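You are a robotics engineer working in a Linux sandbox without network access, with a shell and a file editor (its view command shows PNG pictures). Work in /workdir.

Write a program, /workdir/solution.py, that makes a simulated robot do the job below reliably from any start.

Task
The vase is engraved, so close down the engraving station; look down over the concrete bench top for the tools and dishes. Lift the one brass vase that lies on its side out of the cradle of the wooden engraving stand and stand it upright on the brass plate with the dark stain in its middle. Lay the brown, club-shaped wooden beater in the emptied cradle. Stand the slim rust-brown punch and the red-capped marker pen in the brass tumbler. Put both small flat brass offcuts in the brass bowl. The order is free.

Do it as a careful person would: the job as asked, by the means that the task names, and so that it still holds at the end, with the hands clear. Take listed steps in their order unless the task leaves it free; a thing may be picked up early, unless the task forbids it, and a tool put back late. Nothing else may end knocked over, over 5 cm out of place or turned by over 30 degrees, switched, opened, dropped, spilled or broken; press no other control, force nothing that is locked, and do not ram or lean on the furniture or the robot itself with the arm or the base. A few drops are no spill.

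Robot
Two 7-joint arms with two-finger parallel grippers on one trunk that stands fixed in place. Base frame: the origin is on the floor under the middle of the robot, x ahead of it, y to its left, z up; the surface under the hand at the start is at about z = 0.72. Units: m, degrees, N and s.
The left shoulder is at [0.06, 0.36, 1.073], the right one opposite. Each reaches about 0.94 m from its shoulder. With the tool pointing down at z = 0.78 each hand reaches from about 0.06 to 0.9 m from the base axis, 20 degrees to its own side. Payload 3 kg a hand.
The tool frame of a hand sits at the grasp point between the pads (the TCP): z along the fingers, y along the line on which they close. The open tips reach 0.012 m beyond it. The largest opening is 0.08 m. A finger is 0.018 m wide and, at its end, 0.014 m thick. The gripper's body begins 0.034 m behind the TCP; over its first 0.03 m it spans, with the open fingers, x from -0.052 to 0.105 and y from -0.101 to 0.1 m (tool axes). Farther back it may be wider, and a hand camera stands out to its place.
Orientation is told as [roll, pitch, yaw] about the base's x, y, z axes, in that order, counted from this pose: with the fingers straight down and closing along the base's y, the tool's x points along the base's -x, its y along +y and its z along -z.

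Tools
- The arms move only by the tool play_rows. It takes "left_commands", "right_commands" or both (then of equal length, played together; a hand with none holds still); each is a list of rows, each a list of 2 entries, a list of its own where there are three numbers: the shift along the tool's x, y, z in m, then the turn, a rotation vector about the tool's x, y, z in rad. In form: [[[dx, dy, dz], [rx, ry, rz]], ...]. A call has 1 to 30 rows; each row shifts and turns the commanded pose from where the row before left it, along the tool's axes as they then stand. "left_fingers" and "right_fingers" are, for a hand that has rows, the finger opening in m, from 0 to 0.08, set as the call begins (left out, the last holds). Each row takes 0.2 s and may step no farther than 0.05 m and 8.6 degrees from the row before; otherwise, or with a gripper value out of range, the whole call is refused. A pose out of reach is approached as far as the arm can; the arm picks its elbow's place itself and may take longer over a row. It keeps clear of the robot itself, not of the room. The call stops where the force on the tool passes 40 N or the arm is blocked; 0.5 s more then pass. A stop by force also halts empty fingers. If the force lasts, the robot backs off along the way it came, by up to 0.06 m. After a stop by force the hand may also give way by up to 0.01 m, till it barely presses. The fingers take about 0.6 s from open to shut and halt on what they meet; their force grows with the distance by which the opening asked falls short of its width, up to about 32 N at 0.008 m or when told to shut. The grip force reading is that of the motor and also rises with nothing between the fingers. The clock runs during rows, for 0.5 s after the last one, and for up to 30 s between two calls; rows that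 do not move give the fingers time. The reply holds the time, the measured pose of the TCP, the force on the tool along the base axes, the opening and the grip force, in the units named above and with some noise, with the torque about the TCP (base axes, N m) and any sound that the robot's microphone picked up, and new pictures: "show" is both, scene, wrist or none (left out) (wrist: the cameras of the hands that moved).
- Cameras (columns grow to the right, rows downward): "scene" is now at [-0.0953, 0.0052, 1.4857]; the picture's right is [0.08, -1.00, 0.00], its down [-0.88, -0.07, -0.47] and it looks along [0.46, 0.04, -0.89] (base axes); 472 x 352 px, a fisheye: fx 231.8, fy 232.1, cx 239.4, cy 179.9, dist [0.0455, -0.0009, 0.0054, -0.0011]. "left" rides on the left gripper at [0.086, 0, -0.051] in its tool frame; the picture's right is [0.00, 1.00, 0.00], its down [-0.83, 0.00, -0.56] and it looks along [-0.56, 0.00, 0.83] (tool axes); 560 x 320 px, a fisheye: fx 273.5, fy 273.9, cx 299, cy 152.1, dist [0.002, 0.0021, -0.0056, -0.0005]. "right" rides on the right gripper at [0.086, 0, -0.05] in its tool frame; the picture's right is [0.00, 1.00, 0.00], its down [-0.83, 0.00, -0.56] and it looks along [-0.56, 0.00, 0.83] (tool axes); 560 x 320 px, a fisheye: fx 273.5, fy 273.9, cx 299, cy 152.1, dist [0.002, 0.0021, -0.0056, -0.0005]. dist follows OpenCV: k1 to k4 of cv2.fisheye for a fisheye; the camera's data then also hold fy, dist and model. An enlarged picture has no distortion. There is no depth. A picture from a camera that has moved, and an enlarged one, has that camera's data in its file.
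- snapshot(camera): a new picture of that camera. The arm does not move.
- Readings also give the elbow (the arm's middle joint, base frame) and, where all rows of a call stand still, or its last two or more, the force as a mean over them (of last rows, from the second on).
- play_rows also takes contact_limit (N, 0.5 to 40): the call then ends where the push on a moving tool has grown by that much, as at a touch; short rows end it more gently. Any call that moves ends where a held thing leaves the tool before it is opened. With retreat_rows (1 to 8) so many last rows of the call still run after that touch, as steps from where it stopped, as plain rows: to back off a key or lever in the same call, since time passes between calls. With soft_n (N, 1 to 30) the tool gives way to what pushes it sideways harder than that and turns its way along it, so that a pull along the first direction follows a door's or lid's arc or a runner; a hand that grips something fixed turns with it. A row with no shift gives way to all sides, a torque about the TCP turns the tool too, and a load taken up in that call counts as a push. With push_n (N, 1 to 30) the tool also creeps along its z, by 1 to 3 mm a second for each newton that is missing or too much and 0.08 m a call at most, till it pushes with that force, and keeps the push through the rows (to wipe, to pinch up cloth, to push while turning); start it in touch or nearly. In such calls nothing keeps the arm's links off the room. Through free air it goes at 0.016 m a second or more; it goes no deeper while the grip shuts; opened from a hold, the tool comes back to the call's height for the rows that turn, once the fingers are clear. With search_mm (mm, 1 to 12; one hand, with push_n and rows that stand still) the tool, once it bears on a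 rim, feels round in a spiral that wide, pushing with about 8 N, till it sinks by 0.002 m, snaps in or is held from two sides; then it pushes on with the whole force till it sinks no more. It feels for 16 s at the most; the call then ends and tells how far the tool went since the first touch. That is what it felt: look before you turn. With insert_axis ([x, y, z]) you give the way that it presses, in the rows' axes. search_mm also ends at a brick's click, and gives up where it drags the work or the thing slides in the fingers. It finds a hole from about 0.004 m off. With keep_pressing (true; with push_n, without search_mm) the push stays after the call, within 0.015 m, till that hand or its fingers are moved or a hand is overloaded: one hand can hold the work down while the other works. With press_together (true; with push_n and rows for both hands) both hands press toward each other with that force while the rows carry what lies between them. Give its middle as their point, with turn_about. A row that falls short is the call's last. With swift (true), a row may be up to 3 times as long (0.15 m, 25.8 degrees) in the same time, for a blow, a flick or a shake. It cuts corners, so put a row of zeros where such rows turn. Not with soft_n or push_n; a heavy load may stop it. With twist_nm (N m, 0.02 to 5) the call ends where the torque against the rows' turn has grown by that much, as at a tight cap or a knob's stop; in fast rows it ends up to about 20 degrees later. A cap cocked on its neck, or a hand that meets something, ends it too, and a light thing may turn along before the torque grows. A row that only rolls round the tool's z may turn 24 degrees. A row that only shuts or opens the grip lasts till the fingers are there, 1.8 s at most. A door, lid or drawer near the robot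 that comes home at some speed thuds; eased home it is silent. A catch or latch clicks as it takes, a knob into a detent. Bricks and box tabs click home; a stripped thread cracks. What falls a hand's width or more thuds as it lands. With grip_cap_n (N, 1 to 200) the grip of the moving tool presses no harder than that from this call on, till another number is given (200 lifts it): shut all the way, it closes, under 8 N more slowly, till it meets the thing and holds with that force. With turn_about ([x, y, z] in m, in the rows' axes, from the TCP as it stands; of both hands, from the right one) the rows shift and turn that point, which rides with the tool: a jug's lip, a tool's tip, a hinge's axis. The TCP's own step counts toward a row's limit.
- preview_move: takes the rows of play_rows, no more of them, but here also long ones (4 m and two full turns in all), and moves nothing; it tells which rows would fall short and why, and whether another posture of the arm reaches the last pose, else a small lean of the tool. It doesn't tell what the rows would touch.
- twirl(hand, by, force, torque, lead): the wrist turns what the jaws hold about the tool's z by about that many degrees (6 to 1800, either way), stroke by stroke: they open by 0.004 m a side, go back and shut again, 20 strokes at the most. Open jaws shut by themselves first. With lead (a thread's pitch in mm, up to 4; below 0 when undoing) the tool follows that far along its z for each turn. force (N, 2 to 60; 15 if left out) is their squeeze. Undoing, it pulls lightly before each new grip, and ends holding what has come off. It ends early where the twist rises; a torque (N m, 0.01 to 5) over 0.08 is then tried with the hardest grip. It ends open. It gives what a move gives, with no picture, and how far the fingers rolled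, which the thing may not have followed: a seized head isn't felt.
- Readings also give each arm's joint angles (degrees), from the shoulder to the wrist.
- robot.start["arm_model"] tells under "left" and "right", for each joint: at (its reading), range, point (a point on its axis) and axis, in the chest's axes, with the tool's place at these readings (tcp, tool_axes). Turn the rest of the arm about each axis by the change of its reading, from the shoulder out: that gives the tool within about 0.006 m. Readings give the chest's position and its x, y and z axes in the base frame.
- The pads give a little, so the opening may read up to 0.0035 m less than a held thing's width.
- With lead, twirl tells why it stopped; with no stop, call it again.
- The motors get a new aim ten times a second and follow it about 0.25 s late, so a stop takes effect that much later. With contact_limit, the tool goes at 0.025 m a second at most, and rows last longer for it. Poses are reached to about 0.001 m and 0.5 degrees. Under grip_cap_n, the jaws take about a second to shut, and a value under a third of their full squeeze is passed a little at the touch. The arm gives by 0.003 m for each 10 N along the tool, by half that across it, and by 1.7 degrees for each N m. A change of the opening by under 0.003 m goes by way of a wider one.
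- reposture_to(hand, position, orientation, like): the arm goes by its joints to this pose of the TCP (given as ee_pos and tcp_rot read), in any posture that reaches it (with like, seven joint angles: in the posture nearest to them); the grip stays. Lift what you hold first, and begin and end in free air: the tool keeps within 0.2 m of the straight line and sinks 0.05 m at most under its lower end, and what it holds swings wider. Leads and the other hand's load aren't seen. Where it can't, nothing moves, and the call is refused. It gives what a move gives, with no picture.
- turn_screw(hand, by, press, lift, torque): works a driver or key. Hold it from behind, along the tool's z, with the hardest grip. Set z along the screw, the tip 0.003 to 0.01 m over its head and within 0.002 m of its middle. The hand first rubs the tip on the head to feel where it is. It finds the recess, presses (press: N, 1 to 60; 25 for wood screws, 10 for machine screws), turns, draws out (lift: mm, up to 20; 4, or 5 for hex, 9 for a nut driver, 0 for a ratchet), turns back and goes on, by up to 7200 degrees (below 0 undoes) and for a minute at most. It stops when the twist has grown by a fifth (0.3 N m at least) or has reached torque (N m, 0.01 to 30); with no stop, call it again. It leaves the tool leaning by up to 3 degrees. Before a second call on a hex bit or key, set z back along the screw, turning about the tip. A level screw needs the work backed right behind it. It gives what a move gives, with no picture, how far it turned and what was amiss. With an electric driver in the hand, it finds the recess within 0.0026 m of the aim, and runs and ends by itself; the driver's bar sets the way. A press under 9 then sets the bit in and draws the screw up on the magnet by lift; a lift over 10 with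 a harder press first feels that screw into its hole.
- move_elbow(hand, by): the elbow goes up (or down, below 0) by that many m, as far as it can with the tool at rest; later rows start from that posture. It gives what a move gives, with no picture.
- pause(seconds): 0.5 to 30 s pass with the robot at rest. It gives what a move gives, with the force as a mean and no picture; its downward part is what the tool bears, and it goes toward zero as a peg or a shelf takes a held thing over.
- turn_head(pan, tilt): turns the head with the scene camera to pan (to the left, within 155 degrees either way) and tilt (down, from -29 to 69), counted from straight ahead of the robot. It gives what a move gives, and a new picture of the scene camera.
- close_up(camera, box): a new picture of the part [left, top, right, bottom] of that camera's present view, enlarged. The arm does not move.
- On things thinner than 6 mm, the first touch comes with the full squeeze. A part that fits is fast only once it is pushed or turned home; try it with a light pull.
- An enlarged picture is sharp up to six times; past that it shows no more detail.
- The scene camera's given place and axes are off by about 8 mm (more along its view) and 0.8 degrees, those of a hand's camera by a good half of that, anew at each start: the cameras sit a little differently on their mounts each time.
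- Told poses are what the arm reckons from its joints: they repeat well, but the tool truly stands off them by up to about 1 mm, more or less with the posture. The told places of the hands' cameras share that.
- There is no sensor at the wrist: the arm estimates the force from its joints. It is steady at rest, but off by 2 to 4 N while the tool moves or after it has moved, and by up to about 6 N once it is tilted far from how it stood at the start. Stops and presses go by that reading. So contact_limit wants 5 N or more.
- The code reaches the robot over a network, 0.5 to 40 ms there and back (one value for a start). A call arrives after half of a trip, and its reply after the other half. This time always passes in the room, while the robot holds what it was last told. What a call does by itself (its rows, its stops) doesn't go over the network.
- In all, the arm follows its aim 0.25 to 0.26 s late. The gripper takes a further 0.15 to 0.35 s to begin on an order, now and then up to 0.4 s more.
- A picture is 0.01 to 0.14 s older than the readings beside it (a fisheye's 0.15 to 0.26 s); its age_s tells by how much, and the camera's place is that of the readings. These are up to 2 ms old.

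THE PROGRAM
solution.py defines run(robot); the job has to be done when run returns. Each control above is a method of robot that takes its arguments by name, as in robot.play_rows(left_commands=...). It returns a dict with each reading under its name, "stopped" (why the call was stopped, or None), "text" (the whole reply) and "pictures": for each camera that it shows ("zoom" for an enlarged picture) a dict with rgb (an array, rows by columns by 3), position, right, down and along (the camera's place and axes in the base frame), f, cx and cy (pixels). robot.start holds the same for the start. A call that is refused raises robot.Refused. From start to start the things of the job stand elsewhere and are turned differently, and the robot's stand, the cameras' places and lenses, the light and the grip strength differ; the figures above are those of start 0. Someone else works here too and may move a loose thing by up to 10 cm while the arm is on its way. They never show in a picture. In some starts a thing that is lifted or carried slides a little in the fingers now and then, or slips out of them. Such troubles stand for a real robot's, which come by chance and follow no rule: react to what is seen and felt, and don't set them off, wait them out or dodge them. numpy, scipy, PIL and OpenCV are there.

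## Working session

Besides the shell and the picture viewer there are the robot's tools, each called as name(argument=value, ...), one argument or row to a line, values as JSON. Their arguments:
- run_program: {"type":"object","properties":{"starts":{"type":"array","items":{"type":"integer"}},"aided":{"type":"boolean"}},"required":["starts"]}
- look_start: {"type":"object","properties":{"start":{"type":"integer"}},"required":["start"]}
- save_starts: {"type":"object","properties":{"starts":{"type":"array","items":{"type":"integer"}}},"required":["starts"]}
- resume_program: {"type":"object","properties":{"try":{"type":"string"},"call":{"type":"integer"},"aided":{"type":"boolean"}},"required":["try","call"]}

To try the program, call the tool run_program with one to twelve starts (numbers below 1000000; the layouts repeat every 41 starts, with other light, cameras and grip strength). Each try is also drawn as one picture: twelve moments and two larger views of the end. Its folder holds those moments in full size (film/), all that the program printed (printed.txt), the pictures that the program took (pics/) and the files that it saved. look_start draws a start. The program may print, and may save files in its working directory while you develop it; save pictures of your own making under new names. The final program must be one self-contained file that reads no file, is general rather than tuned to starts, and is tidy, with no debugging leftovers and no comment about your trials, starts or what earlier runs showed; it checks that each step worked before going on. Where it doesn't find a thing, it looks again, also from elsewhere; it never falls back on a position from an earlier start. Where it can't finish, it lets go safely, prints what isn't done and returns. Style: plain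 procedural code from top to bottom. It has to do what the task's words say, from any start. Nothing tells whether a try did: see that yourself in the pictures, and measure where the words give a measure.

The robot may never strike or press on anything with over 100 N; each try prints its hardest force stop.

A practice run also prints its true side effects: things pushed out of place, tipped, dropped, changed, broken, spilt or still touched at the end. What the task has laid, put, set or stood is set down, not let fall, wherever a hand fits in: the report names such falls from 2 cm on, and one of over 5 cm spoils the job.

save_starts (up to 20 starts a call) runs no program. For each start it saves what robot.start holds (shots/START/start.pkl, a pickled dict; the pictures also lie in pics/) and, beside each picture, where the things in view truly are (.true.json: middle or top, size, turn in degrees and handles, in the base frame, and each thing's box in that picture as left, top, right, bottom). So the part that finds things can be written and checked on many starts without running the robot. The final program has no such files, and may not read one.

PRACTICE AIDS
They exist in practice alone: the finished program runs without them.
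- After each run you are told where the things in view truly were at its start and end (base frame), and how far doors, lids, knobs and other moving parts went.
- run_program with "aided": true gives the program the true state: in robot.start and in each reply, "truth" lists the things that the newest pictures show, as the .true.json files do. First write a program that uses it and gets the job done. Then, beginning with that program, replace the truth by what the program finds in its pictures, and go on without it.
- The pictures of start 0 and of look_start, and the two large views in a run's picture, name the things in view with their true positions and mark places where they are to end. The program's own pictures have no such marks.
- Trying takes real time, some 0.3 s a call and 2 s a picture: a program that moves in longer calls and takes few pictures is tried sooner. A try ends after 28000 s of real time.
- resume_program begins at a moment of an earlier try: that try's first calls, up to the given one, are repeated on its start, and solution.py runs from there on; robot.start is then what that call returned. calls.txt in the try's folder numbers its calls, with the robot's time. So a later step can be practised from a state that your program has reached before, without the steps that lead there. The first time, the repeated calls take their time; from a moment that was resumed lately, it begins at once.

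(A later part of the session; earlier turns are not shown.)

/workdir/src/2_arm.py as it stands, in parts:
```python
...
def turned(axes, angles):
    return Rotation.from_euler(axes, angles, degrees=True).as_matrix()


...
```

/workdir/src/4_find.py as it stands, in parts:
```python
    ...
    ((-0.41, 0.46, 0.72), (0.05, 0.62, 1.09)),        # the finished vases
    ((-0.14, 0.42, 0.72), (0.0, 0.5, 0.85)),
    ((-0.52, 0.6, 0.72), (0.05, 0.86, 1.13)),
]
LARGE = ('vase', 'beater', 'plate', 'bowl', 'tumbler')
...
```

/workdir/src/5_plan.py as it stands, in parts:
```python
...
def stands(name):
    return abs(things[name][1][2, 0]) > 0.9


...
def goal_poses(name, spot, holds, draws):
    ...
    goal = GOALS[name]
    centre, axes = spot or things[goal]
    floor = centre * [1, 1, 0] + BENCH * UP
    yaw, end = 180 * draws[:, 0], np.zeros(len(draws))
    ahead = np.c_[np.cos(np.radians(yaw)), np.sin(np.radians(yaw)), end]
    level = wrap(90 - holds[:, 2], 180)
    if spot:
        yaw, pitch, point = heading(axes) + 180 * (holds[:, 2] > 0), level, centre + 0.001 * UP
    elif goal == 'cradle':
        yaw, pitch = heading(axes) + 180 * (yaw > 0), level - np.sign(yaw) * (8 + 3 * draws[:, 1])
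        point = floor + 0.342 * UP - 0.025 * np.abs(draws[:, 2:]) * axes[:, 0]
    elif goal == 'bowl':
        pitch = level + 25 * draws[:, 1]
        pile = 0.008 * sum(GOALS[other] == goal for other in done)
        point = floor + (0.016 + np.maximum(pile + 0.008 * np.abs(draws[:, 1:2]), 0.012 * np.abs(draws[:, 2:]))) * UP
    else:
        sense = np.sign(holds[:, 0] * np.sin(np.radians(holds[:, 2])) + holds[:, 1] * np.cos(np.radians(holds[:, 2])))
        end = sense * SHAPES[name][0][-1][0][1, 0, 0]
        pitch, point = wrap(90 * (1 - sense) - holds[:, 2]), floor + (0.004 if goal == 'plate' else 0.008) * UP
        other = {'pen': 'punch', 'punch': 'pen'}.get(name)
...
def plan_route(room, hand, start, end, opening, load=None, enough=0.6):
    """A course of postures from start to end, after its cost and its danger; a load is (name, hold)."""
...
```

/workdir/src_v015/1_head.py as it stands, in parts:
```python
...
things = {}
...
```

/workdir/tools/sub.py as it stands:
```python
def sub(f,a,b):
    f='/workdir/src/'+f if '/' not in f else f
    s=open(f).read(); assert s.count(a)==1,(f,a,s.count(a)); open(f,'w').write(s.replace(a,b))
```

```bash
cd /workdir && cat src/6_move.py src/7_look.py
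```

```text
# -------------------------------------------------------------------- moving

def call(control, **arguments):
    """Use one of the robot's controls and keep its readings."""
    reply = control(**arguments)
    now.update(reply)
    return reply


def over(target, height):
    return target[0] + height * UP, target[1]


def behind(target, distance):
    return target[0] - distance * target[1][:, 2], target[1]


def rows_to(hand, target, count):
    """So many equal rows from where the tool is to a target, which is a place and axes."""
    (p, R), (goal, goal_axes) = pose(hand), target
    turn = Rotation.from_matrix(R.T @ goal_axes).as_rotvec() / count
    return [[((goal - p) @ R @ Rotation.from_rotvec(i * turn).as_matrix() / count).tolist(), turn.tolist()]
            for i in range(count)]


def apart(hand, target):
    """How far the tool is from a pose, in metres and degrees."""
    (p, R), (goal, goal_axes) = pose(hand), target
    return np.linalg.norm(goal - p), np.degrees(Rotation.from_matrix(R.T @ goal_axes).magnitude())


def glide(robot, hand, target, step=0.015, **options):
    """Move straight to a pose; tell why the move was stopped, if it was."""
    way, turn = apart(hand, target)
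    rows = rows_to(hand, target, int(max(way / step, turn / 5)) + 1)
    for first in range(0, len(rows), 30):
        if call(robot.play_rows, **{hand + '_commands': rows[first:first + 30]}, **options)['stopped']:
            break
    return now['stopped']


def reach(robot, hand, target, **options):
    """Move straight to a pose through free air."""
    stopped = glide(robot, hand, target, **options)
    if stopped or apart(hand, target)[0] > 0.008:
        raise RuntimeError(stopped or f'the {hand} arm fell short')


def set_fingers(robot, hand, opening, rows=5):
    call(robot.play_rows, **{hand + '_commands': [[[0, 0, 0], [0, 0, 0]]] * rows, hand + '_fingers': opening})


def travel(robot, hand, course):
    """Take an arm along a course of postures, in hops that are nearly straight for both joints and tool."""
    p, R, _, _ = forward(hand, course)
    first, most = 0, len(course)
    while first < len(course) - 1:
        last = first + 1
        for end in range(first + 2, min(first + most + 1, len(course))):
            line, chord = (np.linspace(some[first], some[end], end - first + 1) for some in (course, p))
            astray = np.linalg.norm((line - course[first:end + 1]) * LEVERS, axis=1).max()
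            if astray > 0.012 or np.abs(chord - p[first:end + 1]).max() > 0.04:
                break
            last = end
        orientation = Rotation.from_matrix(R[last] @ tool_axes(0, 0)).as_euler('xyz', degrees=True)
        try:
            call(robot.reposture_to, hand=hand, position=p[last].tolist(), orientation=orientation.tolist(),
                 like=course[last].tolist())
        except robot.Refused:
            if last - first > 6:
                most = (last - first) // 2
                continue
            reach(robot, hand, (p[last], R[last]))
        if now['stopped'] or np.abs(link_balls(hand, joints(hand)) - link_balls(hand, course[last])).max() > 0.08:
            raise RuntimeError(now['stopped'] or f'the {hand} arm left its course')
        first = last


def go_to(robot, hand, posture):
    """Take an empty hand to a posture."""
    if np.abs(joints(hand) - posture).max() < 5:
        return
    room = surroundings(hand)
    for most in (2, 4, 7, 10):
        _, danger, course = plan_route(room, hand, joints(hand), posture, now[hand + '_width'])
        if danger < most:
            return travel(robot, hand, course)
    raise RuntimeError(f'there is no free way for the {hand} arm')


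def park(robot, but=None):
    for hand in rests:
        if hand != but:
            go_to(robot, hand, rests[hand]['posture'])


def move_both(robot, left_pose):
    """Take the left hand to a pose high over the bench, and the right hand to its mirror image."""
    targets = {hand: frames(np.multiply(left_pose, [1, side, 1, side, 1])) for hand, side in SIDE.items()}
    count = int(max(np.max(np.divide(apart(hand, targets[hand]), (0.03, 6))) for hand in SIDE)) + 1
    rows = {hand: rows_to(hand, targets[hand], count) + [[[0, 0, 0], [0, 0, 0]]] * 2 for hand in SIDE}
    for first in range(0, count + 2, 30):
        call(robot.play_rows, **{hand + '_commands': rows[hand][first:first + 30] for hand in SIDE})


# ------------------------------------------------------------------- looking

# Poses of the left hand, mirrored for the right one: to look over the bench, and to rest and watch from the side.
VIEWPOINTS = [[0.45, 0.3, 1.22, 0, 34], [0.5, 0.2, 1.3, -15, 5], [0.55, 0.48, 1.25, -30, 25]]
REST = [0.33, 0.62, 1.25, -72, -3]
# The least score that counts as having found a thing; they are looked for in this order.
SURE = {'vase': 0.33, 'plate': 0.45, 'bowl': 0.6, 'tumbler': 0.55, 'beater': 0.48, 'pen': 0.52,
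        'first offcut': 0.45, 'second offcut': 0.45, 'punch': 0.62}


def note_lens(camera, picture):
    """Keep a camera's data; for a hand's camera, in the frame of its tool."""
    p, R = pose(camera) if camera in SIDE else (np.zeros(3), np.eye(3))
    lenses[camera] = dict(picture, camera=camera, position=(picture['position'] - p) @ R,
                          **{axis: picture[axis] @ R for axis in ('right', 'down', 'along')})


def zoom(robot, camera, box):
    return make_view(call(robot.close_up, camera=camera, box=[int(edge) for edge in box])['pictures']['zoom'], camera)


def look(robot, point, radius, cameras=CAMERAS):
    """Views of what is around a point, from each camera that faces it."""
    call(robot.pause, seconds=0.5)
    views = []
    for camera in cameras:
        lens = lenses[camera]
        p, R = pose(camera) if camera in SIDE else (np.zeros(3), np.eye(3))
        sight = dict(lens, position=p + R @ lens['position'],
                     **{axis: R @ lens[axis] for axis in ('right', 'down', 'along')})
        size = np.array(lens['rgb'].shape[1::-1])
        middle, half = project(sight, point), lens['f'] * radius / np.linalg.norm(point - sight['position'])
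        if (middle < -half / 2).any() or (middle > size + half / 2).any():
            continue
        if half > 130:
            views.append(make_view(call(robot.snapshot, camera=camera)['pictures'][camera], camera))
        else:
            middle = np.clip(middle, half, size - half)
            views.append(zoom(robot, camera, [*(middle - half), *(middle + half)]))
    return views


def locate(name, views, origin, half, more_views=()):
    """Look for a thing on a level plane and note where it is; what is in it goes along. Tell whether it was found.

    A faint or partial fit will do where the best one of all lies just where the thing was last seen."""
    score, place, angle, shown = search(name, views, origin, half, more_views)
    stayed = name in things and name not in done and np.linalg.norm(place - things[name][0]) < 0.01
    if shown < 0.7 or score < SURE[name] + 0.06 * (name in done) - 0.15 * stayed:
        return stayed and score > 0.15
    for other in done:
        if GOALS[other] == name:
            things[other] = things[other][0] + place - things[name][0], things[other][1]
    things[name] = place, turned('z', angle)
    return True


def relocate(name, views, shift, turn, lowest=0):
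    """Look for a round thing close to its noted pose, and note the one that fits. Tell whether it was found."""
    centre, axes = things[name]
    if name == 'vase' and centre[2] < 0.95:
        views = masked(views, BENCH, name)

    def pose_of(changes):
        return centre + changes[:, :3], axes @ turned('yz', changes[:, 3:])

    change, score = fit_pose(name, views, pose_of, [shift] * 3 + [turn] * 2, 0.05, lowest)
    if score > 0.3:
        things[name] = tuple(part[0] for part in pose_of(change[None]))
    return score > 0.3


def locate_in_cradle(views):
    """Look for the vase at the cradle's height, lying with its foot away from the robot. The cradle is under it."""
    fits = []
    for y in np.arange(-0.3, 0.6, 0.2):
        (x, dy, angle), score = fit_pose('vase', views, lambda changes: (
            [0.82, y, CRADLED] + changes * [1, 1, 0], turned('z', changes[:, 2:])), (0.14, 0.13, 40), 0)
        fits.append((score, [0.82 + x, y + dy, CRADLED], angle))
    score, place, angle = max(fits)
    if score > SURE['vase']:
        things['vase'] = np.array(place), turned('z', angle)
        things.setdefault('cradle', things['vase'])
    return score > SURE['vase']


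def locate_fallen(views, more_views):
    """Look for the vase on the bench or the plate, lying or standing."""
    middle = np.array([0.5, 0, BENCH + 0.045])
    views, more_views = (masked(some, BENCH, 'vase') for some in (views, more_views))
    _, place, angle, _ = search('vase', views, middle, (0.34, 0.72), more_views)
    lying = ((0.02, 0.02, 0.02, 10, 10), lambda changes: (
        place + changes[:, :3], turned('z', angle) @ turned('yz', changes[:, 3:])))
    standing = ((0.34, 0.6), lambda changes: (
        middle + np.insert(changes, 2, 0.108, 1), np.tile(turned('y', 90), (len(changes), 1, 1))))
    fits = []
    for spread, pose_of in (lying, standing):
        change, score = fit_pose('vase', views + more_views, pose_of, spread, 0)
        fits.append((score, *(part[0] for part in pose_of(change[None]))))
    score, *found = max(fits, key=lambda fit: fit[0])
    if score > SURE['vase']:
        things['vase'] = tuple(found)
    return score > SURE['vase']


def locate_anywhere(name, views, more_views):
    """Look for a thing all over the bench; if it has gone missing, on the plate too."""
    height = BENCH + SHAPES[name][1]
    if locate(name, views, np.array([0.5, 0, height]), (0.34, 0.72), more_views):
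        return True
    if name not in GOALS or name in done or 'plate' not in things:
        return False
    half = 0.04 + rings_of(name)[..., 0].max()
    return locate(name, views, np.array([*things['plate'][0][:2], height + 0.005]), (half, half), more_views)


def in_place(name, views):
    """Tell whether a thing is seen at its goal, about as it was left there."""
    goal = GOALS[name]
    if goal == 'bowl':
        return refine(name, views, things[name][0], heading(things[name][1]))[0] > 0.11
    if not relocate(name, views, 0.025, 18, BENCH + 0.075 * (goal == 'tumbler')):
        return False
    centre, axes = things[name]
    off, upright = np.linalg.norm((centre - things[goal][0])[:2]), abs(axes[2, 0])
    return off < 0.07 and upright < 0.4 if goal == 'cradle' else off < 0.04 and upright > (0.98 if goal == 'plate' else 0.8)


def survey(robot, viewpoint):
    """Look over the bench with both hands and the head, and find all things; the hands end at rest."""
    cradle_area = np.array([0.82, 0.12, CRADLED]), 0.33
    raised_views = look(robot, *cradle_area, SIDE)
    move_both(robot, viewpoint)
    views = [zoom(robot, hand, [149, 2, 449, 302]) for hand in SIDE]
    move_both(robot, REST)
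    rests.update({hand: dict(posture=joints(hand), balls=body_balls(hand)) for hand in SIDE})
    side_views = [zoom(robot, hand, [189, 22, 409, 242]) for hand in SIDE]
    note_lens('scene', call(robot.turn_head, pan=0, tilt=48)['pictures']['scene'])
    views.append(zoom(robot, 'scene', [139, 70, 339, 270]))
    raised_views += look(robot, *cradle_area, ['scene'])
    calibrate(views + side_views)
    learn_concrete(views + side_views)
    for name in sorted(SURE, key=done.__contains__):
        if name in ('vase', 'beater') and name in done:
            if in_place(name, raised_views + (views + side_views) * (name == 'vase')):
                unsure.discard(name)
                continue
            unsure.add(name)
        if name == 'vase':
            found = locate_in_cradle(raised_views) or locate_fallen(views, side_views)
        else:
            found = locate_anywhere(name, views, side_views)
        if found and name in done:
            done.remove(name)
            unsure.discard(name)


def look_around(robot, hand, point, but=None):
    """Find the loose things near a hand anew, and again if one has moved. Give the views and what was found."""
    for _ in range(3):
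        views = look(robot, point, 0.2)
        if len(ties) < 70:
            calibrate([view for view in views if view['camera'] == hand])
        near = {name: things[name][0] for name in SURE if name in things and name not in done + [but]
                and np.linalg.norm(things[name][0] - point) < 0.28}
        found = [name for name, centre in near.items() if (name == 'vase' and relocate(name, views, 0.02, 10))
                 or locate(name, views, centre, (0.125, 0.125))]
        if not any(has_moved(name, near[name]) for name in found):
            break
    return views, found


def has_moved(name, centre):
    return np.linalg.norm(things[name][0] - centre) > 0.02


def has_gone(robot, dish):
    """Look at a dish once more and tell whether it is now seen somewhere else."""
    centre = things[dish][0]
    locate(dish, look(robot, centre, 0.2), centre, (0.125, 0.125))
    return has_moved(dish, centre)


def slid(hold, changes):
    """Holds after the thing has slid along and across its axis and then turned about the TCP."""
    along, across, turn = changes.T
    centre = (hold[0] + 1j * hold[1] + (along + 1j * across) * 1j * np.exp(-1j * np.radians(hold[2])))
    centre = centre * np.exp(-1j * np.radians(turn))
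    return np.c_[centre.real, centre.imag, hold[2] + turn]


def measure_hold(name, hand, hold, views):
    """How a round thing sits in the fingers now."""
    change, score = fit_pose(name, views, lambda changes: held(slid(hold, changes), *pose(hand)),
                             (0.04, 0.016, 40), 0.25)
    return slid(hold, change[None])[0] if score > 0.3 else hold
```

```bash
cd /workdir && cat src/8_job.py; cat dev/log1.py dev/drop.py
```

```text
# ------------------------------------------------------------------- the job

def gripped(name, hand):
    width = SIZES[name][1]
    return 0.5 * width < now[hand + '_width'] < width + 0.012 and now[hand + '_grip_force'] > 5


def check_grip(name, hand):
    if not gripped(name, hand):
        raise RuntimeError(f'the {name} is not in the fingers')


def take(robot, plan):
    """Look at a thing from close by, grip it and lift it. Give its hold, or None if the plan no longer fits."""
    name, hand, opening = plan['name'], plan['hand'], SIZES[plan['name']][0]
    (path,), _ = grip_paths(name, plan['grip'][None])
    cost = hand_cost(surroundings(hand, but=name), *frames(path), opening).max()
    set_fingers(robot, hand, opening, rows=1)
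    go_to(robot, hand, plan['posture'])
    if name not in look_around(robot, hand, things[name][0])[1]:
        raise RuntimeError(f'the {name} is not where it was')
    (path,), (hold,) = grip_paths(name, plan['grip'][None])
    outside, target = frames(path[0]), frames(path[-1])
    way, turn = apart(hand, outside)
    if way > 0.02 or turn > 12 or hand_cost(surroundings(hand, but=name), *frames(path), opening).max() > 2 * cost + 2:
        return None
    reach(robot, hand, outside)
    try:
        if not glide(robot, hand, (target[0] + 0.008 * unit(outside[0] - target[0]), target[1]), contact_limit=8):
            glide(robot, hand, target, step=0.0016, contact_limit=8)
        if apart(hand, target)[0] > 0.006:
            raise RuntimeError(f'the hand did not get to the {name}')
        set_fingers(robot, hand, 0, rows=6)
        for lifted, step in ((over(target, 0.015), 0.005), (outside, 0.015)):
            check_grip(name, hand)
            reach(robot, hand, lifted, step=step)
        check_grip(name, hand)
    except RuntimeError:
        if gripped(name, hand):
            glide(robot, hand, target, contact_limit=8)
        set_fingers(robot, hand, opening)
        glide(robot, hand, outside, contact_limit=10)
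        raise
    return hold


def let_go(robot, name, hand):
    """Open the fingers just enough, and draw back along them."""
    width = SIZES[name][1]
    set_fingers(robot, hand, width + (0.024 if width > 0.03 else 0.011))
    reach(robot, hand, behind(pose(hand), 0.07), step=0.01)


def set_down(robot, name, hand, hold, spot):
    """Carry a thing over a spot or else its goal, look at both, and lower it till it touches. Tell whether it rests.

    The hold is kept up to date in place."""
    _, width, _, drop = SIZES[name]
    dish = None if spot or GOALS[name] == 'cradle' else GOALS[name]
    room = surroundings(hand, but=name)
    cost, _, draws, course = plan_goal(room, hand, name, spot, np.zeros(1), joints(hand)[None], hold[None], True)
    if cost > NO_WAY:
        return False
    travel(robot, hand, course)
    check_grip(name, hand)
    things[name] = held(hold, *pose(hand))
    views, found = look_around(robot, hand, (things[name][0] + (spot or things[GOALS[name]])[0]) / 2, but=name)
    if dish and dish not in found:
        aim = things[dish][0]
        travel(robot, hand, course[::-1])
        things[name] = held(hold, *pose(hand))
        if dish not in look_around(robot, hand, aim, but=name)[1] or has_moved(dish, aim):
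            return False
        travel(robot, hand, course)
        views = look(robot, pose(hand)[0], 0.2)
    if GOALS[name] != 'bowl':
        hold[:] = measure_hold(name, hand, hold, views)
    target = frames(goal_poses(name, spot, hold[None], draws[None])[0])
    way, turn = apart(hand, over(target, drop))
    if way > 0.03 or turn > 15 or hand_cost(surroundings(hand, but=name), *target, width + 0.014) > NO_WAY:
        return False
    reach(robot, hand, over(target, drop))
    if not glide(robot, hand, over(target, 0.012), contact_limit=6):
        glide(robot, hand, over(target, 0 if dish == 'bowl' else -0.015), step=0.0012, contact_limit=5)
    things[name] = held(hold, *pose(hand))
    if gripped(name, hand) and pose(hand)[0][2] < target[0][2] + 0.02 and not (dish and has_gone(robot, dish)):
        return True
    set_fingers(robot, hand, 0 if gripped(name, hand) else width + 0.014, rows=3)
    reach(robot, hand, over(target, drop))
    return False


def carry_out(robot, plan):
    """Make one move and check it. A thing that cannot be brought to its goal is laid on a free spot."""
    name, hand, spot = plan['name'], plan['hand'], plan['spot']
    park(robot, but=hand)
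    hold = take(robot, plan)
    if hold is None:
        return
    for attempt in range(9):
        try:
            if set_down(robot, name, hand, hold, spot):
                break
        except (RuntimeError, robot.Refused) as trouble:
            print(trouble)
        if not gripped(name, hand):
            del things[name]
            raise RuntimeError(f'the {name} slipped out of the fingers')
        if attempt >= 3:
            spot = free_spots(name)[attempt - 3]
    else:
        p, R = pose(hand)
        glide(robot, hand, (np.array([p[0], p[1], BENCH]), R), contact_limit=6)
        things[name] = held(hold, *pose(hand))
        let_go(robot, name, hand)
        raise RuntimeError(f'the {name} was lowered where the hand stood')
    things[name] = held(hold, *pose(hand))
    let_go(robot, name, hand)
    if spot:
        things[name] = things[name][0] * [1, 1, 0] + spot[0] * UP, turned('z', heading(things[name][1]))
        if not plan['spot']:
            raise RuntimeError(f'the {name} was laid aside')
        return
    if GOALS[name] == 'bowl':
        things[name][0][2] = BENCH + 0.015 + 0.007 * sum(GOALS[other] == 'bowl' for other in done)
    done.append(name)
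    if not in_place(name, look(robot, things[name][0], 0.2)):
        unsure.add(name)
        raise RuntimeError(f'the {name} is not seen in its place')


def work(robot):
    """Move one thing after another; look over the bench at first, after each mishap, and at the end."""
    tries = dict.fromkeys(GOALS, 0)
    looks, fresh = 0, False
    while True:
        looked_enough = looks >= len(VIEWPOINTS)
        plan = dict(cost=np.inf)
        if 'cradle' in things and (looked_enough or set(SHAPES) <= set(things)):
            emptied = 'vase' in things and things['vase'][0][2] < 0.95
            plan = choose([name for name, goal in GOALS.items() if name not in done and tries[name] < 8
                           and name in things and goal in things and (goal != 'cradle' or emptied)])
        if plan['cost'] < NO_WAY:
            tries[plan['name']] += 1
            fresh = False
            try:
                carry_out(robot, plan)
                continue
            except (RuntimeError, robot.Refused) as trouble:
                print(trouble)
                looks = 0
        elif fresh and (looked_enough or len(done) == len(GOALS)):
            return
        park(robot)
        survey(robot, VIEWPOINTS[looks % len(VIEWPOINTS) if len(done) < len(GOALS) else 0])
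        looks, fresh = looks + 1, True


def run(robot):
    now.update(robot.start)
    read_arms(robot.start)
    for hand in SIDE:
        note_lens(hand, robot.start['pictures'][hand])
    try:
        work(robot)
    except (RuntimeError, robot.Refused) as trouble:
        print(trouble)
    for name, goal in GOALS.items():
        if name not in done:
            print(f'Not done: the {name} is not in its place, the {goal}.')
        elif name in unsure:
            print(f'Not sure: the {name} was let go at the {goal} but is not seen there.')


# ---- dev: logging only (truth is printed, never used)
import pickle, time, traceback
KEYS={'unfinished brass vase':'vase','tarnished brass plate':'plate','wooden beater':'beater','marker pen':'pen','brass tumbler':'tumbler','engraving punch':'punch','brass bowl':'bowl','stand cradle':'cradle'}
TRUE={}; LOG=[]; _call=call; _print=print; WATCH={}
def say(*a): _print('%.0f'%now['t'],*[np.round(x,3).tolist() if isinstance(x,(np.ndarray,float)) else x for x in a],flush=True)
def print(*a): say('!!',*[str(x)[:110] for x in a])
def call(control,**a):
    try: r=_call(control,**a)
    except Exception as e:
        say('REFUSED',str(e)[:40]); raise
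    seen={}
    for t in r.get('truth') or []:
        k=KEYS.get(t['name'])
        if t['name']=='brass offcut': k='first offcut' if t['size'][0]>0.05 else 'second offcut'
        if k: seen[k]=t
    for k,t in seen.items():
        if k in TRUE and k not in WATCH.get('free',()) and 'centre' in t:
            d=np.subtract(t['centre'],TRUE[k]['centre'])
            if np.linalg.norm(d)>0.008 and k not in done: say('TRUE MOVE',k,d,t['tilt'])
        elif k in TRUE and 'centre' in t:
            d=np.subtract(t['centre'],TRUE[k]['centre'])
            if np.linalg.norm(d)>0.015 and abs(d[2])<0.002 and t['centre'][2]<0.76: say('TARGET MOVE',k,d)
    TRUE.update(seen)
    LOG.append(('call',a,{k:v for k,v in r.items() if k not in('text','truth')},seen))
    if r['stopped'] and 'as much as was asked' not in r['stopped']: say('STOP',r['stopped'][:90])
    return r
def mark(*a): LOG.append(('mark',a,dict(things),list(done),dict(mounts),dict(concrete)))
def tr(n):
    ks=[k for k in TRUE if k==n or ('offcut' in k and 'offcut' in n)]
    return min((TRUE[k] for k in ks),key=lambda t:np.linalg.norm(np.subtract(t.get('centre',t.get('top')),things[n][0])),default=None)
def off(n):
    t=tr(n)
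    return 0 if t is None else np.linalg.norm(np.subtract(t.get('centre',t.get('top')),things[n][0])[:2])*1000
def wrap_(f,before=None,after=None):
    def g(*a,**k):
        if before: before(*a,**k)
        r=f(*a,**k)
        if after: after(r,*a,**k)
        return r
    return g
def a_survey(r,robot,v):
    mark('end'); say('survey',' '.join('%s:%.0f'%(n[:4],off(n)) for n in things),'MISSING' if set(SHAPES)-set(things) else '',*(set(SHAPES)-set(things)),*unsure)
survey=wrap_(survey,lambda *a:mark('survey'),a_survey)
def a_around(r,robot,hand,point,but=None):
    mark('end'); bad=['%s:%.0f'%(n,off(n)) for n in things if n not in done and n!=but and off(n)>6]
    if bad: say('OFF',*bad)
    if but and GOALS[but] not in r[1]+['cradle'] and not WATCH['spot']: say('goal unseen',but)
look_around=wrap_(look_around,lambda robot,hand,point,but=None:mark('goal' if but else 'around',WATCH['name'],hand,WATCH.get('hold'),WATCH.get('spot')),a_around)
def b_carry(robot,plan):
    WATCH.update(name=plan['name'],free=[k for k in TRUE if k==plan['name'] or ('offcut' in k and 'offcut' in plan['name'])],spot=plan['spot'])
    say('>',plan['name'],plan['hand'],'SPOT' if plan['spot'] else '','%.1f'%plan['cost'],(plan['grip']*[1000,1,1,1,100]).round().astype(int),'real %.0f'%(time.time()-WATCH['t0']))
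carry_out=wrap_(carry_out,b_carry)
set_down=wrap_(set_down,lambda robot,name,hand,hold,spot:WATCH.update(hold=hold.copy(),spot=spot),lambda r,robot,name,*a:r or say('again',name))
def a_hold(r,name,hand,hold,views):
    t=tr(name)
    if t:
        e0,e1=[np.linalg.norm(held(h,*pose(hand))[0]-t['centre'])*1000 for h in(hold,r)]
        if max(e0,e1)>5: say('hold',name,'%.0f->%.0f'%(e0,e1),'dp %.0f'%(r[2]-hold[2]),now[hand+'_width'])
measure_hold=wrap_(measure_hold,None,a_hold)
_in_place=in_place
def in_place(name,views):
    r=_in_place(name,views); t=tr(name)
    if not r or off(name)>8: say('in_place',name,r,'%.0f'%off(name),t and (t['centre'],t['tilt']))
    return r
has_gone=wrap_(has_gone,lambda robot,dish:mark('gone',dish),lambda r,robot,dish:(r or off(dish)>6) and say('gone',dish,r,'%.0f'%off(dish)))
let_go=wrap_(let_go,None,lambda r,robot,name,hand:mark('after',name))
_run=run
def run(robot):
    WATCH['t0']=time.time()
    try: _run(robot)
    except Exception: _print(traceback.format_exc()[-900:])
    finally:
        mark('end'); pickle.dump((robot.start,LOG),open('log.pkl','wb')); say('real %.0f'%(time.time()-WATCH['t0']),len(done))

# ---- dev: lose chosen things once, in mid-carry or over the plate, to test the recovery
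_travel=travel; _set_down=set_down; DROP={}
def drop_setup(robot):
    if not DROP:
        g=np.random.default_rng(int(abs(robot.start['left_ee_pos'][0]*1e4+robot.start['right_ee_pos'][1]*1e5))+DROP_SEED)
        DROP.update(g=g,names=DROP_NAMES(g),plate=DROP_PLATE(g))
def lose(robot,n,hand):
    say('DROP',n,pose(hand)[0])
    set_fingers(robot,hand,SIZES[n][1]+0.02,rows=5); set_fingers(robot,hand,0,rows=5)
    raise RuntimeError('test drop')
def travel(robot,hand,course):
    drop_setup(robot); n=WATCH.get('name')
    if n in DROP['names'] and gripped(n,hand):
        DROP['names'].remove(n)
        _travel(robot,hand,course[:int(DROP['g'].uniform(0.1,1.0)*len(course))]); lose(robot,n,hand)
    _travel(robot,hand,course)
def set_down(robot,name,hand,hold,spot):
    drop_setup(robot)
    if name in DROP['plate']:
        DROP['plate'].remove(name); g=DROP['g']
        spot=things['plate'][0]+[*g.uniform(-0.04,0.04,2),0.02],turned('z',g.uniform(-180,180))
        c,_,d,course=plan_goal(surroundings(hand,but=name),hand,name,spot,np.zeros(1),joints(hand)[None],hold[None])
        if c<NO_WAY: _travel(robot,hand,course); lose(robot,name,hand)
    return _set_down(robot,name,hand,hold,spot)
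DROP_SEED=1
DROP_NAMES=lambda g:['vase']
DROP_PLATE=lambda g:[str(g.choice(['pen','punch','first offcut']))]
```

```bash
cd /workdir && tail -8 src/4_find.py; sed -n 1,26p src/5_plan.py; cat tools/ev.py tools/pics2.py tools/replay.py; ls runs | tail -12; grep -n "not in the fingers" runs/01[5-7]*/printed.txt
```

```text
def learn_concrete(views):
    """Note the bench's colour in each camera."""
    points = plane_points(np.array([0.45, 0, BENCH]), (0.15, 0.4), 0.005)
    for camera in {view['camera'] for view in views}:
        shown = [rectify(view, points) for view in views if view['camera'] == camera]
        concrete[camera] = np.median(np.vstack([colours[seen] for colours, seen in shown]), 0)


# ------------------------------------------------------------------ planning

CELL, ROOM_CORNER, ROOM_CELLS = 0.0125, np.array([-0.35, -1.0, 0.7]), np.array([120, 176, 72])

GOALS = {'first offcut': 'bowl', 'second offcut': 'bowl', 'punch': 'tumbler', 'pen': 'tumbler', 'vase': 'plate',
         'beater': 'cradle'}

# For each thing, in m: the opening to come with, its width in the fingers, how high over it the hand comes and
# leaves, and how high over its goal.
SIZES = {'first offcut': (0.038, 0.016, 0.1, 0.07), 'second offcut': (0.038, 0.016, 0.1, 0.07),
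         'punch': (0.03, 0.01, 0.1, 0.115), 'pen': (0.04, 0.018, 0.1, 0.14),
         'vase': (0.06, 0.033, 0.08, 0.05), 'beater': (0.06, 0.034, 0.1, 0.05)}

# Ways to grip: from where to where along the axis (mm), the least and most lean of the fingers toward +x,
# how far askew they may come, and an extra cost.
OFFCUT_GRIPS = [(-6, 6, -15, 15, 0, 0), (-15, 15, -35, 35, 0, 0.7), (-12, 12, -35, 35, 28, 1.5),
                (-22, 22, -35, 35, 20, 3)]
GRIPS = {'first offcut': OFFCUT_GRIPS, 'second offcut': OFFCUT_GRIPS,
         'punch': [(-49, -45, 15, 30, 0, 0), (-50, -42, 5, 42, 0, 0.7)],
         'pen': [(-56, -48, 15, 35, 0, 0), (48, 54, -35, -15, 0, 0),
                 (-58, -44, 5, 45, 0, 0.7), (44, 56, -45, -5, 0, 0.7)],
         'vase': [(-43, -43, 25, 25, 0, 0), (-43, -43, 0, 25, 0, 2), (-43, -43, -15, 0, 0, 4)],
         'beater': [(-35, 15, -28, 28, 0, 0), (-65, 45, -30, 30, 0, 1)]}
SHIFT_GRIPS = {'punch': [(-25, 15, -20, 20, 0, 0), (-50, 26, -42, 42, 0, 1)],
"""ev.py run t0 t1 name: calls with hand poses and the truth of a thing"""
import pickle,sys,numpy as np
st,L=pickle.load(open(f'/workdir/runs/{sys.argv[1]}/log.pkl','rb')); t0,t1=map(float,sys.argv[2:4]); t=0; last=None
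for e in L:
    if e[0]=='mark':
        if t0<=t<=t1 and e[1][0]!='end': print('  mark',e[1][:3])
        continue
    t=e[2].get('t',t); a=e[1]
    if t0<=t<=t1:
        h=a.get('hand') or next((k.split('_')[0] for k in a if k.endswith('_commands')),None)
        s='%.1f %s'%(t,'rep' if 'like' in a else 'rows' if h else a.get('camera','pause'))
        if h: s+=' %s %s w%.3f f%s'%(h[0],np.round(e[2][h+'_ee_pos'],3).tolist(),e[2][h+'_width'],np.round(e[2][h+'_force']).astype(int).tolist())
        tr=[(v.get('centre'),v['yaw'],v.get('tilt')) for k,v in e[3].items() if any(n in k for n in sys.argv[4:])]
        if tr and tr!=last: s+=' '+str(tr); last=tr
        if e[2].get('stopped'): s+=' STOP '+e[2]['stopped'][:50]
        print(s)
"""pics2.py rundir t0 t1 [size] [cols]: montage of logged pictures between robot times"""
import pickle,sys,numpy as np,cv2
from PIL import Image
st,L=pickle.load(open('/workdir/runs/'+sys.argv[1]+'/log.pkl','rb')); ims=[]; cur=None; t0,t1=map(float,sys.argv[2:4]); S=int(sys.argv[4]) if len(sys.argv)>4 else 400; C=int(sys.argv[5]) if len(sys.argv)>5 else 3
t=0
for i,e in enumerate(L):
    if e[0]=='mark': cur=e[1]; continue
    t=e[2].get('t',t)
    if t0<=t<=t1:
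        for p in (e[2].get('pictures') or {}).values():
            im=p['rgb']; f=S/im.shape[0]
            im=cv2.resize(im,None,fx=f,fy=f,interpolation=cv2.INTER_AREA if f<1 else cv2.INTER_CUBIC)
            cv2.putText(im,'%.0f %s %s'%(t,e[1].get('camera',''),' '.join(str(x) for x in cur[:2])),(4,16),0,.5,(255,255,0),1); ims.append(im)
rows=[np.hstack(ims[i:i+C]) for i in range(0,len(ims),C)]; W=max(r.shape[1] for r in rows)
Image.fromarray(np.vstack([cv2.copyMakeBorder(r,0,0,0,W-r.shape[1],0) for r in rows])).save('/tmp/a.png')
"""looks(run) yields (args, views, truth) for each marked look with things/done/mounts set as in the run"""
exec(open('/workdir/tools/sets.py').read())
def looks(run, want=lambda a,t:True):
    st,L=pickle.load(open(f'/workdir/runs/{run}/log.pkl','rb'))
    mounts.clear(); textures.clear(); ties.clear(); things.clear(); done.clear(); concrete.clear()
    read_arms(st); now.update(st); acc={}
    for e in L:
        if e[0]!='mark': acc.update({k:v for k,v in e[2].items() if k!='pictures'}); e[2].update(acc)
    marks=[e for e in L if e[0]=='mark' and e[1][0]!='end']
    for (a,T,D,P,TR),m in zip(events(L),marks):
        if not P: continue
        t=P[-1][2]['t']
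        things.clear(); things.update(T); done[:]=D
        if len(m)>4 and a[0]!='survey':
            if not want(a,t): continue
            mounts.update(m[4]); concrete.update(m[5]); yield a,t,[view_of(e) for e in P],TR; continue
        if a[0]=='survey':
            V=[view_of(e) for e in P if 'camera' in e[1]]
            Z=[v for v,e in zip(V,[e for e in P if 'camera' in e[1]]) if e[1].get('box') in([149,2,449,302],[189,22,409,242],[139,70,339,270])]
            Z=[Z[i] for i in (0,1,4,2,3)]
            calibrate(Z); learn_concrete(Z)
            if want(a,t): yield a,t,Z,TR
            continue
        V=[view_of(e) for e in P]
        if a[0] in('around','goal') and len(ties)<70: calibrate([v for v in V if v['camera']==a[2]])
        if want(a,t): yield a,t,V,TR
016_start140
016_start141
016_start144
016_start147
017_start132
017_start137
017_start138
017_start140
017_start148
017_start149
017_start150
017_start151
runs/015_start128/printed.txt:22:360 !! the pen is not in the fingers
runs/017_start137/printed.txt:7:240 !! the pen is not in the fingers
runs/017_start138/printed.txt:15:386 !! the pen is not in the fingers
runs/017_start140/printed.txt:23:604 !! the vase is not in the fingers
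runs/017_start150/printed.txt:10:411 !! the pen is not in the fingers
runs/017_start150/printed.txt:14:489 !! the pen is not in the fingers
```

```bash
cd /workdir && sed -n 1,14p runs/017_start137/printed.txt; python tools/ev.py 017_start137 215 242 pen; echo; sed -n 10,18p runs/017_start138/printed.txt; python tools/ev.py 017_start138 365 388 pen
```

```text
9 survey vase:3 crad:3 plat:2 bowl:1 tumb:1 beat:3 pen:2 firs:1 seco:2 punc:1 
9 > first offcut left  3.9 [-8, 7, 12, 1, 10] real 98
46 OFF second offcut:11
85 > second offcut left  1.1 [-1, 10, 0, 1, 10] real 204
135 > punch right  2.4 [-48, 9, 0, 1, 10] real 314
210 > pen right  1.3 [-49, 16, 0, -1, 10] real 538
240 !! the pen is not in the fingers
255 survey vase:3 crad:3 plat:2 bowl:1 tumb:1 beat:3 pen:1 firs:1 seco:2 punc:2 
255 > pen right  1.1 [-51, 16, 0, -1, 10] real 699
306 again pen
344 > vase left  4.2 [-43, 25, 0, 1, 8] real 839
399 DROP vase [0.367, -0.131, 1.032]
403 !! test drop
403 !! the vase slipped out of the fingers
216.0 rows r [0.415, 0.254, 0.855] w0.040 f[2, -1, 0] [([0.21, 0.211, 0.729], 98.0, 0)]
220.3 rep r [0.251, 0.163, 0.826] w0.040 f[0, -1, 0]
221.4 rep r [0.215, 0.161, 0.837] w0.040 f[2, -1, -1]
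  mark ('around', 'pen', 'right')
222.4 pause
222.4 scene
222.4 left
222.4 right
226.0 rows r [0.215, 0.161, 0.836] w0.040 f[1, 1, 0]
230.1 rows r [0.215, 0.162, 0.745] w0.040 f[0, -1, 0]
231.8 rows r [0.215, 0.16, 0.736] w0.040 f[0, 0, 0]
233.9 rows r [0.215, 0.16, 0.736] w0.016 f[1, 0, 1] [([0.21, 0.211, 0.729], 98.0, 1)]
235.2 rows r [0.216, 0.161, 0.751] w0.016 f[1, -1, -2] [([0.21, 0.212, 0.744], 98.0, 1)]
237.0 rows r [0.215, 0.162, 0.836] w0.000 f[1, -1, -1] [([0.211, 0.192, 0.729], 96.0, 0)]
238.9 rows r [0.215, 0.161, 0.837] w0.040 f[1, 0, 0]
239.6 rows r [0.215, 0.161, 0.836] w0.040 f[0, 0, 0]
241.4 rep r [0.553, -0.112, 1.004] w0.040 f[-1, 0, 0]

248 > punch right SPOT 2.9 [14, -13, 0, 1, 10] real 672
269 TRUE MOVE tumbler [0.025, -0.051, 0.0] 0
275 > punch left  5.9 [-46, 17, 0, 1, 5] real 722
314 REFUSED it found no way there; nothing moved
357 > pen left  2.1 [48, -20, 0, -1, 10] real 856
386 !! the pen is not in the fingers
402 survey vase:3 crad:2 plat:1 bowl:2 tumb:1 beat:4 pen:2 seco:2 punc:2 MISSING first offcut
443 survey vase:2 crad:2 plat:1 bowl:1 tumb:1 beat:6 pen:2 seco:1 punc:1 MISSING first offcut
482 survey vase:2 crad:2 plat:2 bowl:2 tumb:1 beat:3 pen:2 seco:2 punc:1 MISSING first offcut
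366.6 rep l [0.365, 0.536, 0.837] w0.040 f[-2, 2, 1] [([0.321, 0.513, 0.729], 27.0, 0)]
  mark ('around', 'pen', 'left')
367.6 pause
367.6 scene
367.6 left
367.6 right
372.6 rows l [0.363, 0.536, 0.837] w0.040 f[-2, 2, 1]
376.8 rows l [0.364, 0.535, 0.745] w0.040 f[-2, 2, 1]
378.4 rows l [0.363, 0.535, 0.736] w0.040 f[-2, 0, 1]
380.3 rows l [0.363, 0.536, 0.736] w0.019 f[-2, 1, 1] [([0.321, 0.513, 0.729], 28.0, 0)]
381.6 rows l [0.363, 0.535, 0.752] w0.019 f[-1, 2, -1] [([0.321, 0.513, 0.745], 28.0, 0)]
383.4 rows l [0.364, 0.536, 0.837] w0.000 f[-1, 0, -1] [([0.321, 0.554, 0.733], 41.0, 171)]
385.3 rows l [0.364, 0.536, 0.837] w0.040 f[-1, 0, -1] [([0.282, 0.594, 0.729], 44.0, 162)]
386.1 rows l [0.364, 0.536, 0.836] w0.040 f[-2, 0, -1]
```

```bash
cd /workdir && sed -n 4,18p runs/017_start150/printed.txt; python tools/ev.py 017_start150 390 413 pen; python tools/ev.py 017_start150 470 491 pen
```

```text
147 > punch right SPOT 1.2 [-2, -9, 0, -1, 10] real 324
205 > punch right  1.7 [-49, 19, 0, 1, 10] real 475
248 hold punch 8->3 dp -5 0.009
270 > pen left SPOT 7.1 [-20, 17, 0, -1, 5] real 714
333 again pen
372 > pen right  1.4 [-54, 15, 0, -1, 10] real 859
411 !! the pen is not in the fingers
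429 survey vase:3 crad:2 plat:1 bowl:1 tumb:0 beat:2 pen:0 firs:1 seco:2 punc:1 
429 > pen right  1.3 [-53, 24, 0, 1, 10] real 1031
479 TARGET MOVE pen [0.078, 0.047, 0.0]
489 !! the pen is not in the fingers
508 survey vase:2 crad:2 plat:1 bowl:1 tumb:1 beat:2 pen:0 firs:1 seco:1 punc:1 
508 > pen left  3.7 [-49, 6, 0, -1, 10] real 1214
595 > vase left  5.1 [-43, 25, 0, 1, 8] real 1367
646 DROP vase [0.646, 0.066, 1.119]
396.1 rows r [0.35, 0.185, 0.837] w0.040 f[0, -1, 2] [([0.297, 0.193, 0.729], 172.0, 0)]
400.3 rows r [0.351, 0.185, 0.744] w0.040 f[0, 0, 1]
402.0 rows r [0.35, 0.185, 0.736] w0.040 f[1, 1, 0]
404.3 rows r [0.35, 0.185, 0.736] w0.016 f[2, 0, 1] [([0.297, 0.193, 0.729], 172.0, 1)]
406.2 rows r [0.35, 0.185, 0.75] w0.016 f[2, 1, -1] [([0.298, 0.194, 0.743], 172.0, 1)]
408.0 rows r [0.35, 0.185, 0.836] w0.000 f[0, 1, 1] [([0.32, 0.188, 0.73], 174.0, 36)]
410.1 rows r [0.351, 0.185, 0.836] w0.040 f[0, 1, 1]
410.9 rows r [0.35, 0.186, 0.836] w0.040 f[0, 0, 0]
412.5 rep r [0.452, 0.041, 0.974] w0.040 f[2, 0, 0]
474.4 rows r [0.372, 0.181, 0.837] w0.040 f[1, 2, 2] [([0.32, 0.188, 0.73], 174.0, 36)]
478.6 rows r [0.372, 0.182, 0.745] w0.040 f[-2, 0, 1] [([0.398, 0.235, 0.73], 156.0, 72)]
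480.2 rows r [0.372, 0.181, 0.737] w0.040 f[-1, 0, 0]
482.5 rows r [0.373, 0.181, 0.737] w0.000 f[1, 0, -1]
484.6 rows r [0.373, 0.181, 0.737] w0.040 f[1, 0, 0]
489.1 rows r [0.372, 0.183, 0.837] w0.040 f[2, 0, 0]
490.9 rep r [0.41, 0.035, 1.081] w0.040 f[-1, 1, 1]
```

```bash
cd /workdir && cat tools/sub.py && python - <<'E'
exec(open('tools/sub.py').read())
sub('5_plan' if False else 'src/5_plan.py', ", (-43, -43, 0, 25, 0, 2), (-43, -43, -15, 0, 0, 4)],", ", (-43, -43, 5, 25, 0, 2)],")
sub('src/5_plan.py', """    centre, axes = things[name]
    p = centre + np.multiply.outer(along, axes[:, 0])
""", """    centre, axes = things[name][0], turned('y', 90) if stands(name) else things[name][1]
    p = centre + np.multiply.outer(along, axes[:, 0])
""")
E
cat src/*.py | awk 'length>120{print NR": "length": "$0}'
```

```text
def sub(f,a,b):
    f='/workdir/src/'+f if '/' not in f else f
    s=open(f).read(); assert s.count(a)==1,(f,a,s.count(a)); open(f,'w').write(s.replace(a,b))
83: 121:     """The least step of the joints toward poses, plus what of the urge leaves the tool still; and the miss before it."""
447: 122:             cv2.polylines(view['free'], [hull], True, 0, int(0.008 * view['f'] / np.linalg.norm(ahead.mean(0) - eye)) + 1)
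830: 123:             way, _, course = plan_route(room, hand, q[which[i]], end, width, (name, holds[which[i]]), 0 if thorough else 1)
1131: 124:     return off < 0.07 and upright < 0.4 if goal == 'cradle' else off < 0.04 and upright > (0.98 if goal == 'plate' else 0.8)
```

```bash
cd /workdir && python - <<'E'
exec(open('tools/sub.py').read())
sub('2_arm.py', '"""The least step of the joints toward poses, plus what of the urge leaves the tool still; and the miss before it."""',
 '"""Joints a least step nearer to poses, plus what of the urge leaves the tool still; and the miss before that."""')
sub('4_find.py', """            cv2.polylines(view['free'], [hull], True, 0, int(0.008 * view['f'] / np.linalg.norm(ahead.mean(0) - eye)) + 1)
""", """            margin = 0.008 * view['f'] / np.linalg.norm(ahead.mean(0) - eye)
            cv2.polylines(view['free'], [hull], True, 0, int(margin) + 1)
""")
sub('5_plan.py', """            way, _, course = plan_route(room, hand, q[which[i]], end, width, (name, holds[which[i]]), 0 if thorough else 1)
""", """            load = name, holds[which[i]]
            way, _, course = plan_route(room, hand, q[which[i]], end, width, load, enough=0 if thorough else 1)
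""")
sub('7_look.py', """    return off < 0.07 and upright < 0.4 if goal == 'cradle' else off < 0.04 and upright > (0.98 if goal == 'plate' else 0.8)
""", """    if goal == 'cradle':
        return off < 0.07 and upright < 0.4
    return off < 0.04 and upright > (0.98 if goal == 'plate' else 0.8)
""")
sub('4_find.py', """    ((-0.14, 0.42, 0.72), (0.0, 0.5, 0.85)),
    ((-0.52, 0.6, 0.72), (0.05, 0.86, 1.13)),
""", """    ((-0.14, 0.42, 0.72), (0.0, 0.5, 0.85)),          # the belly of the nearest one
    ((-0.52, 0.6, 0.72), (0.05, 0.86, 1.13)),         # what stands beyond them
""")
E
cat src/*.py > solution.py; python -m pyflakes solution.py 2>&1 | head; python -c "import solution"
```

```text
python3.13: No module named pyflakes
```

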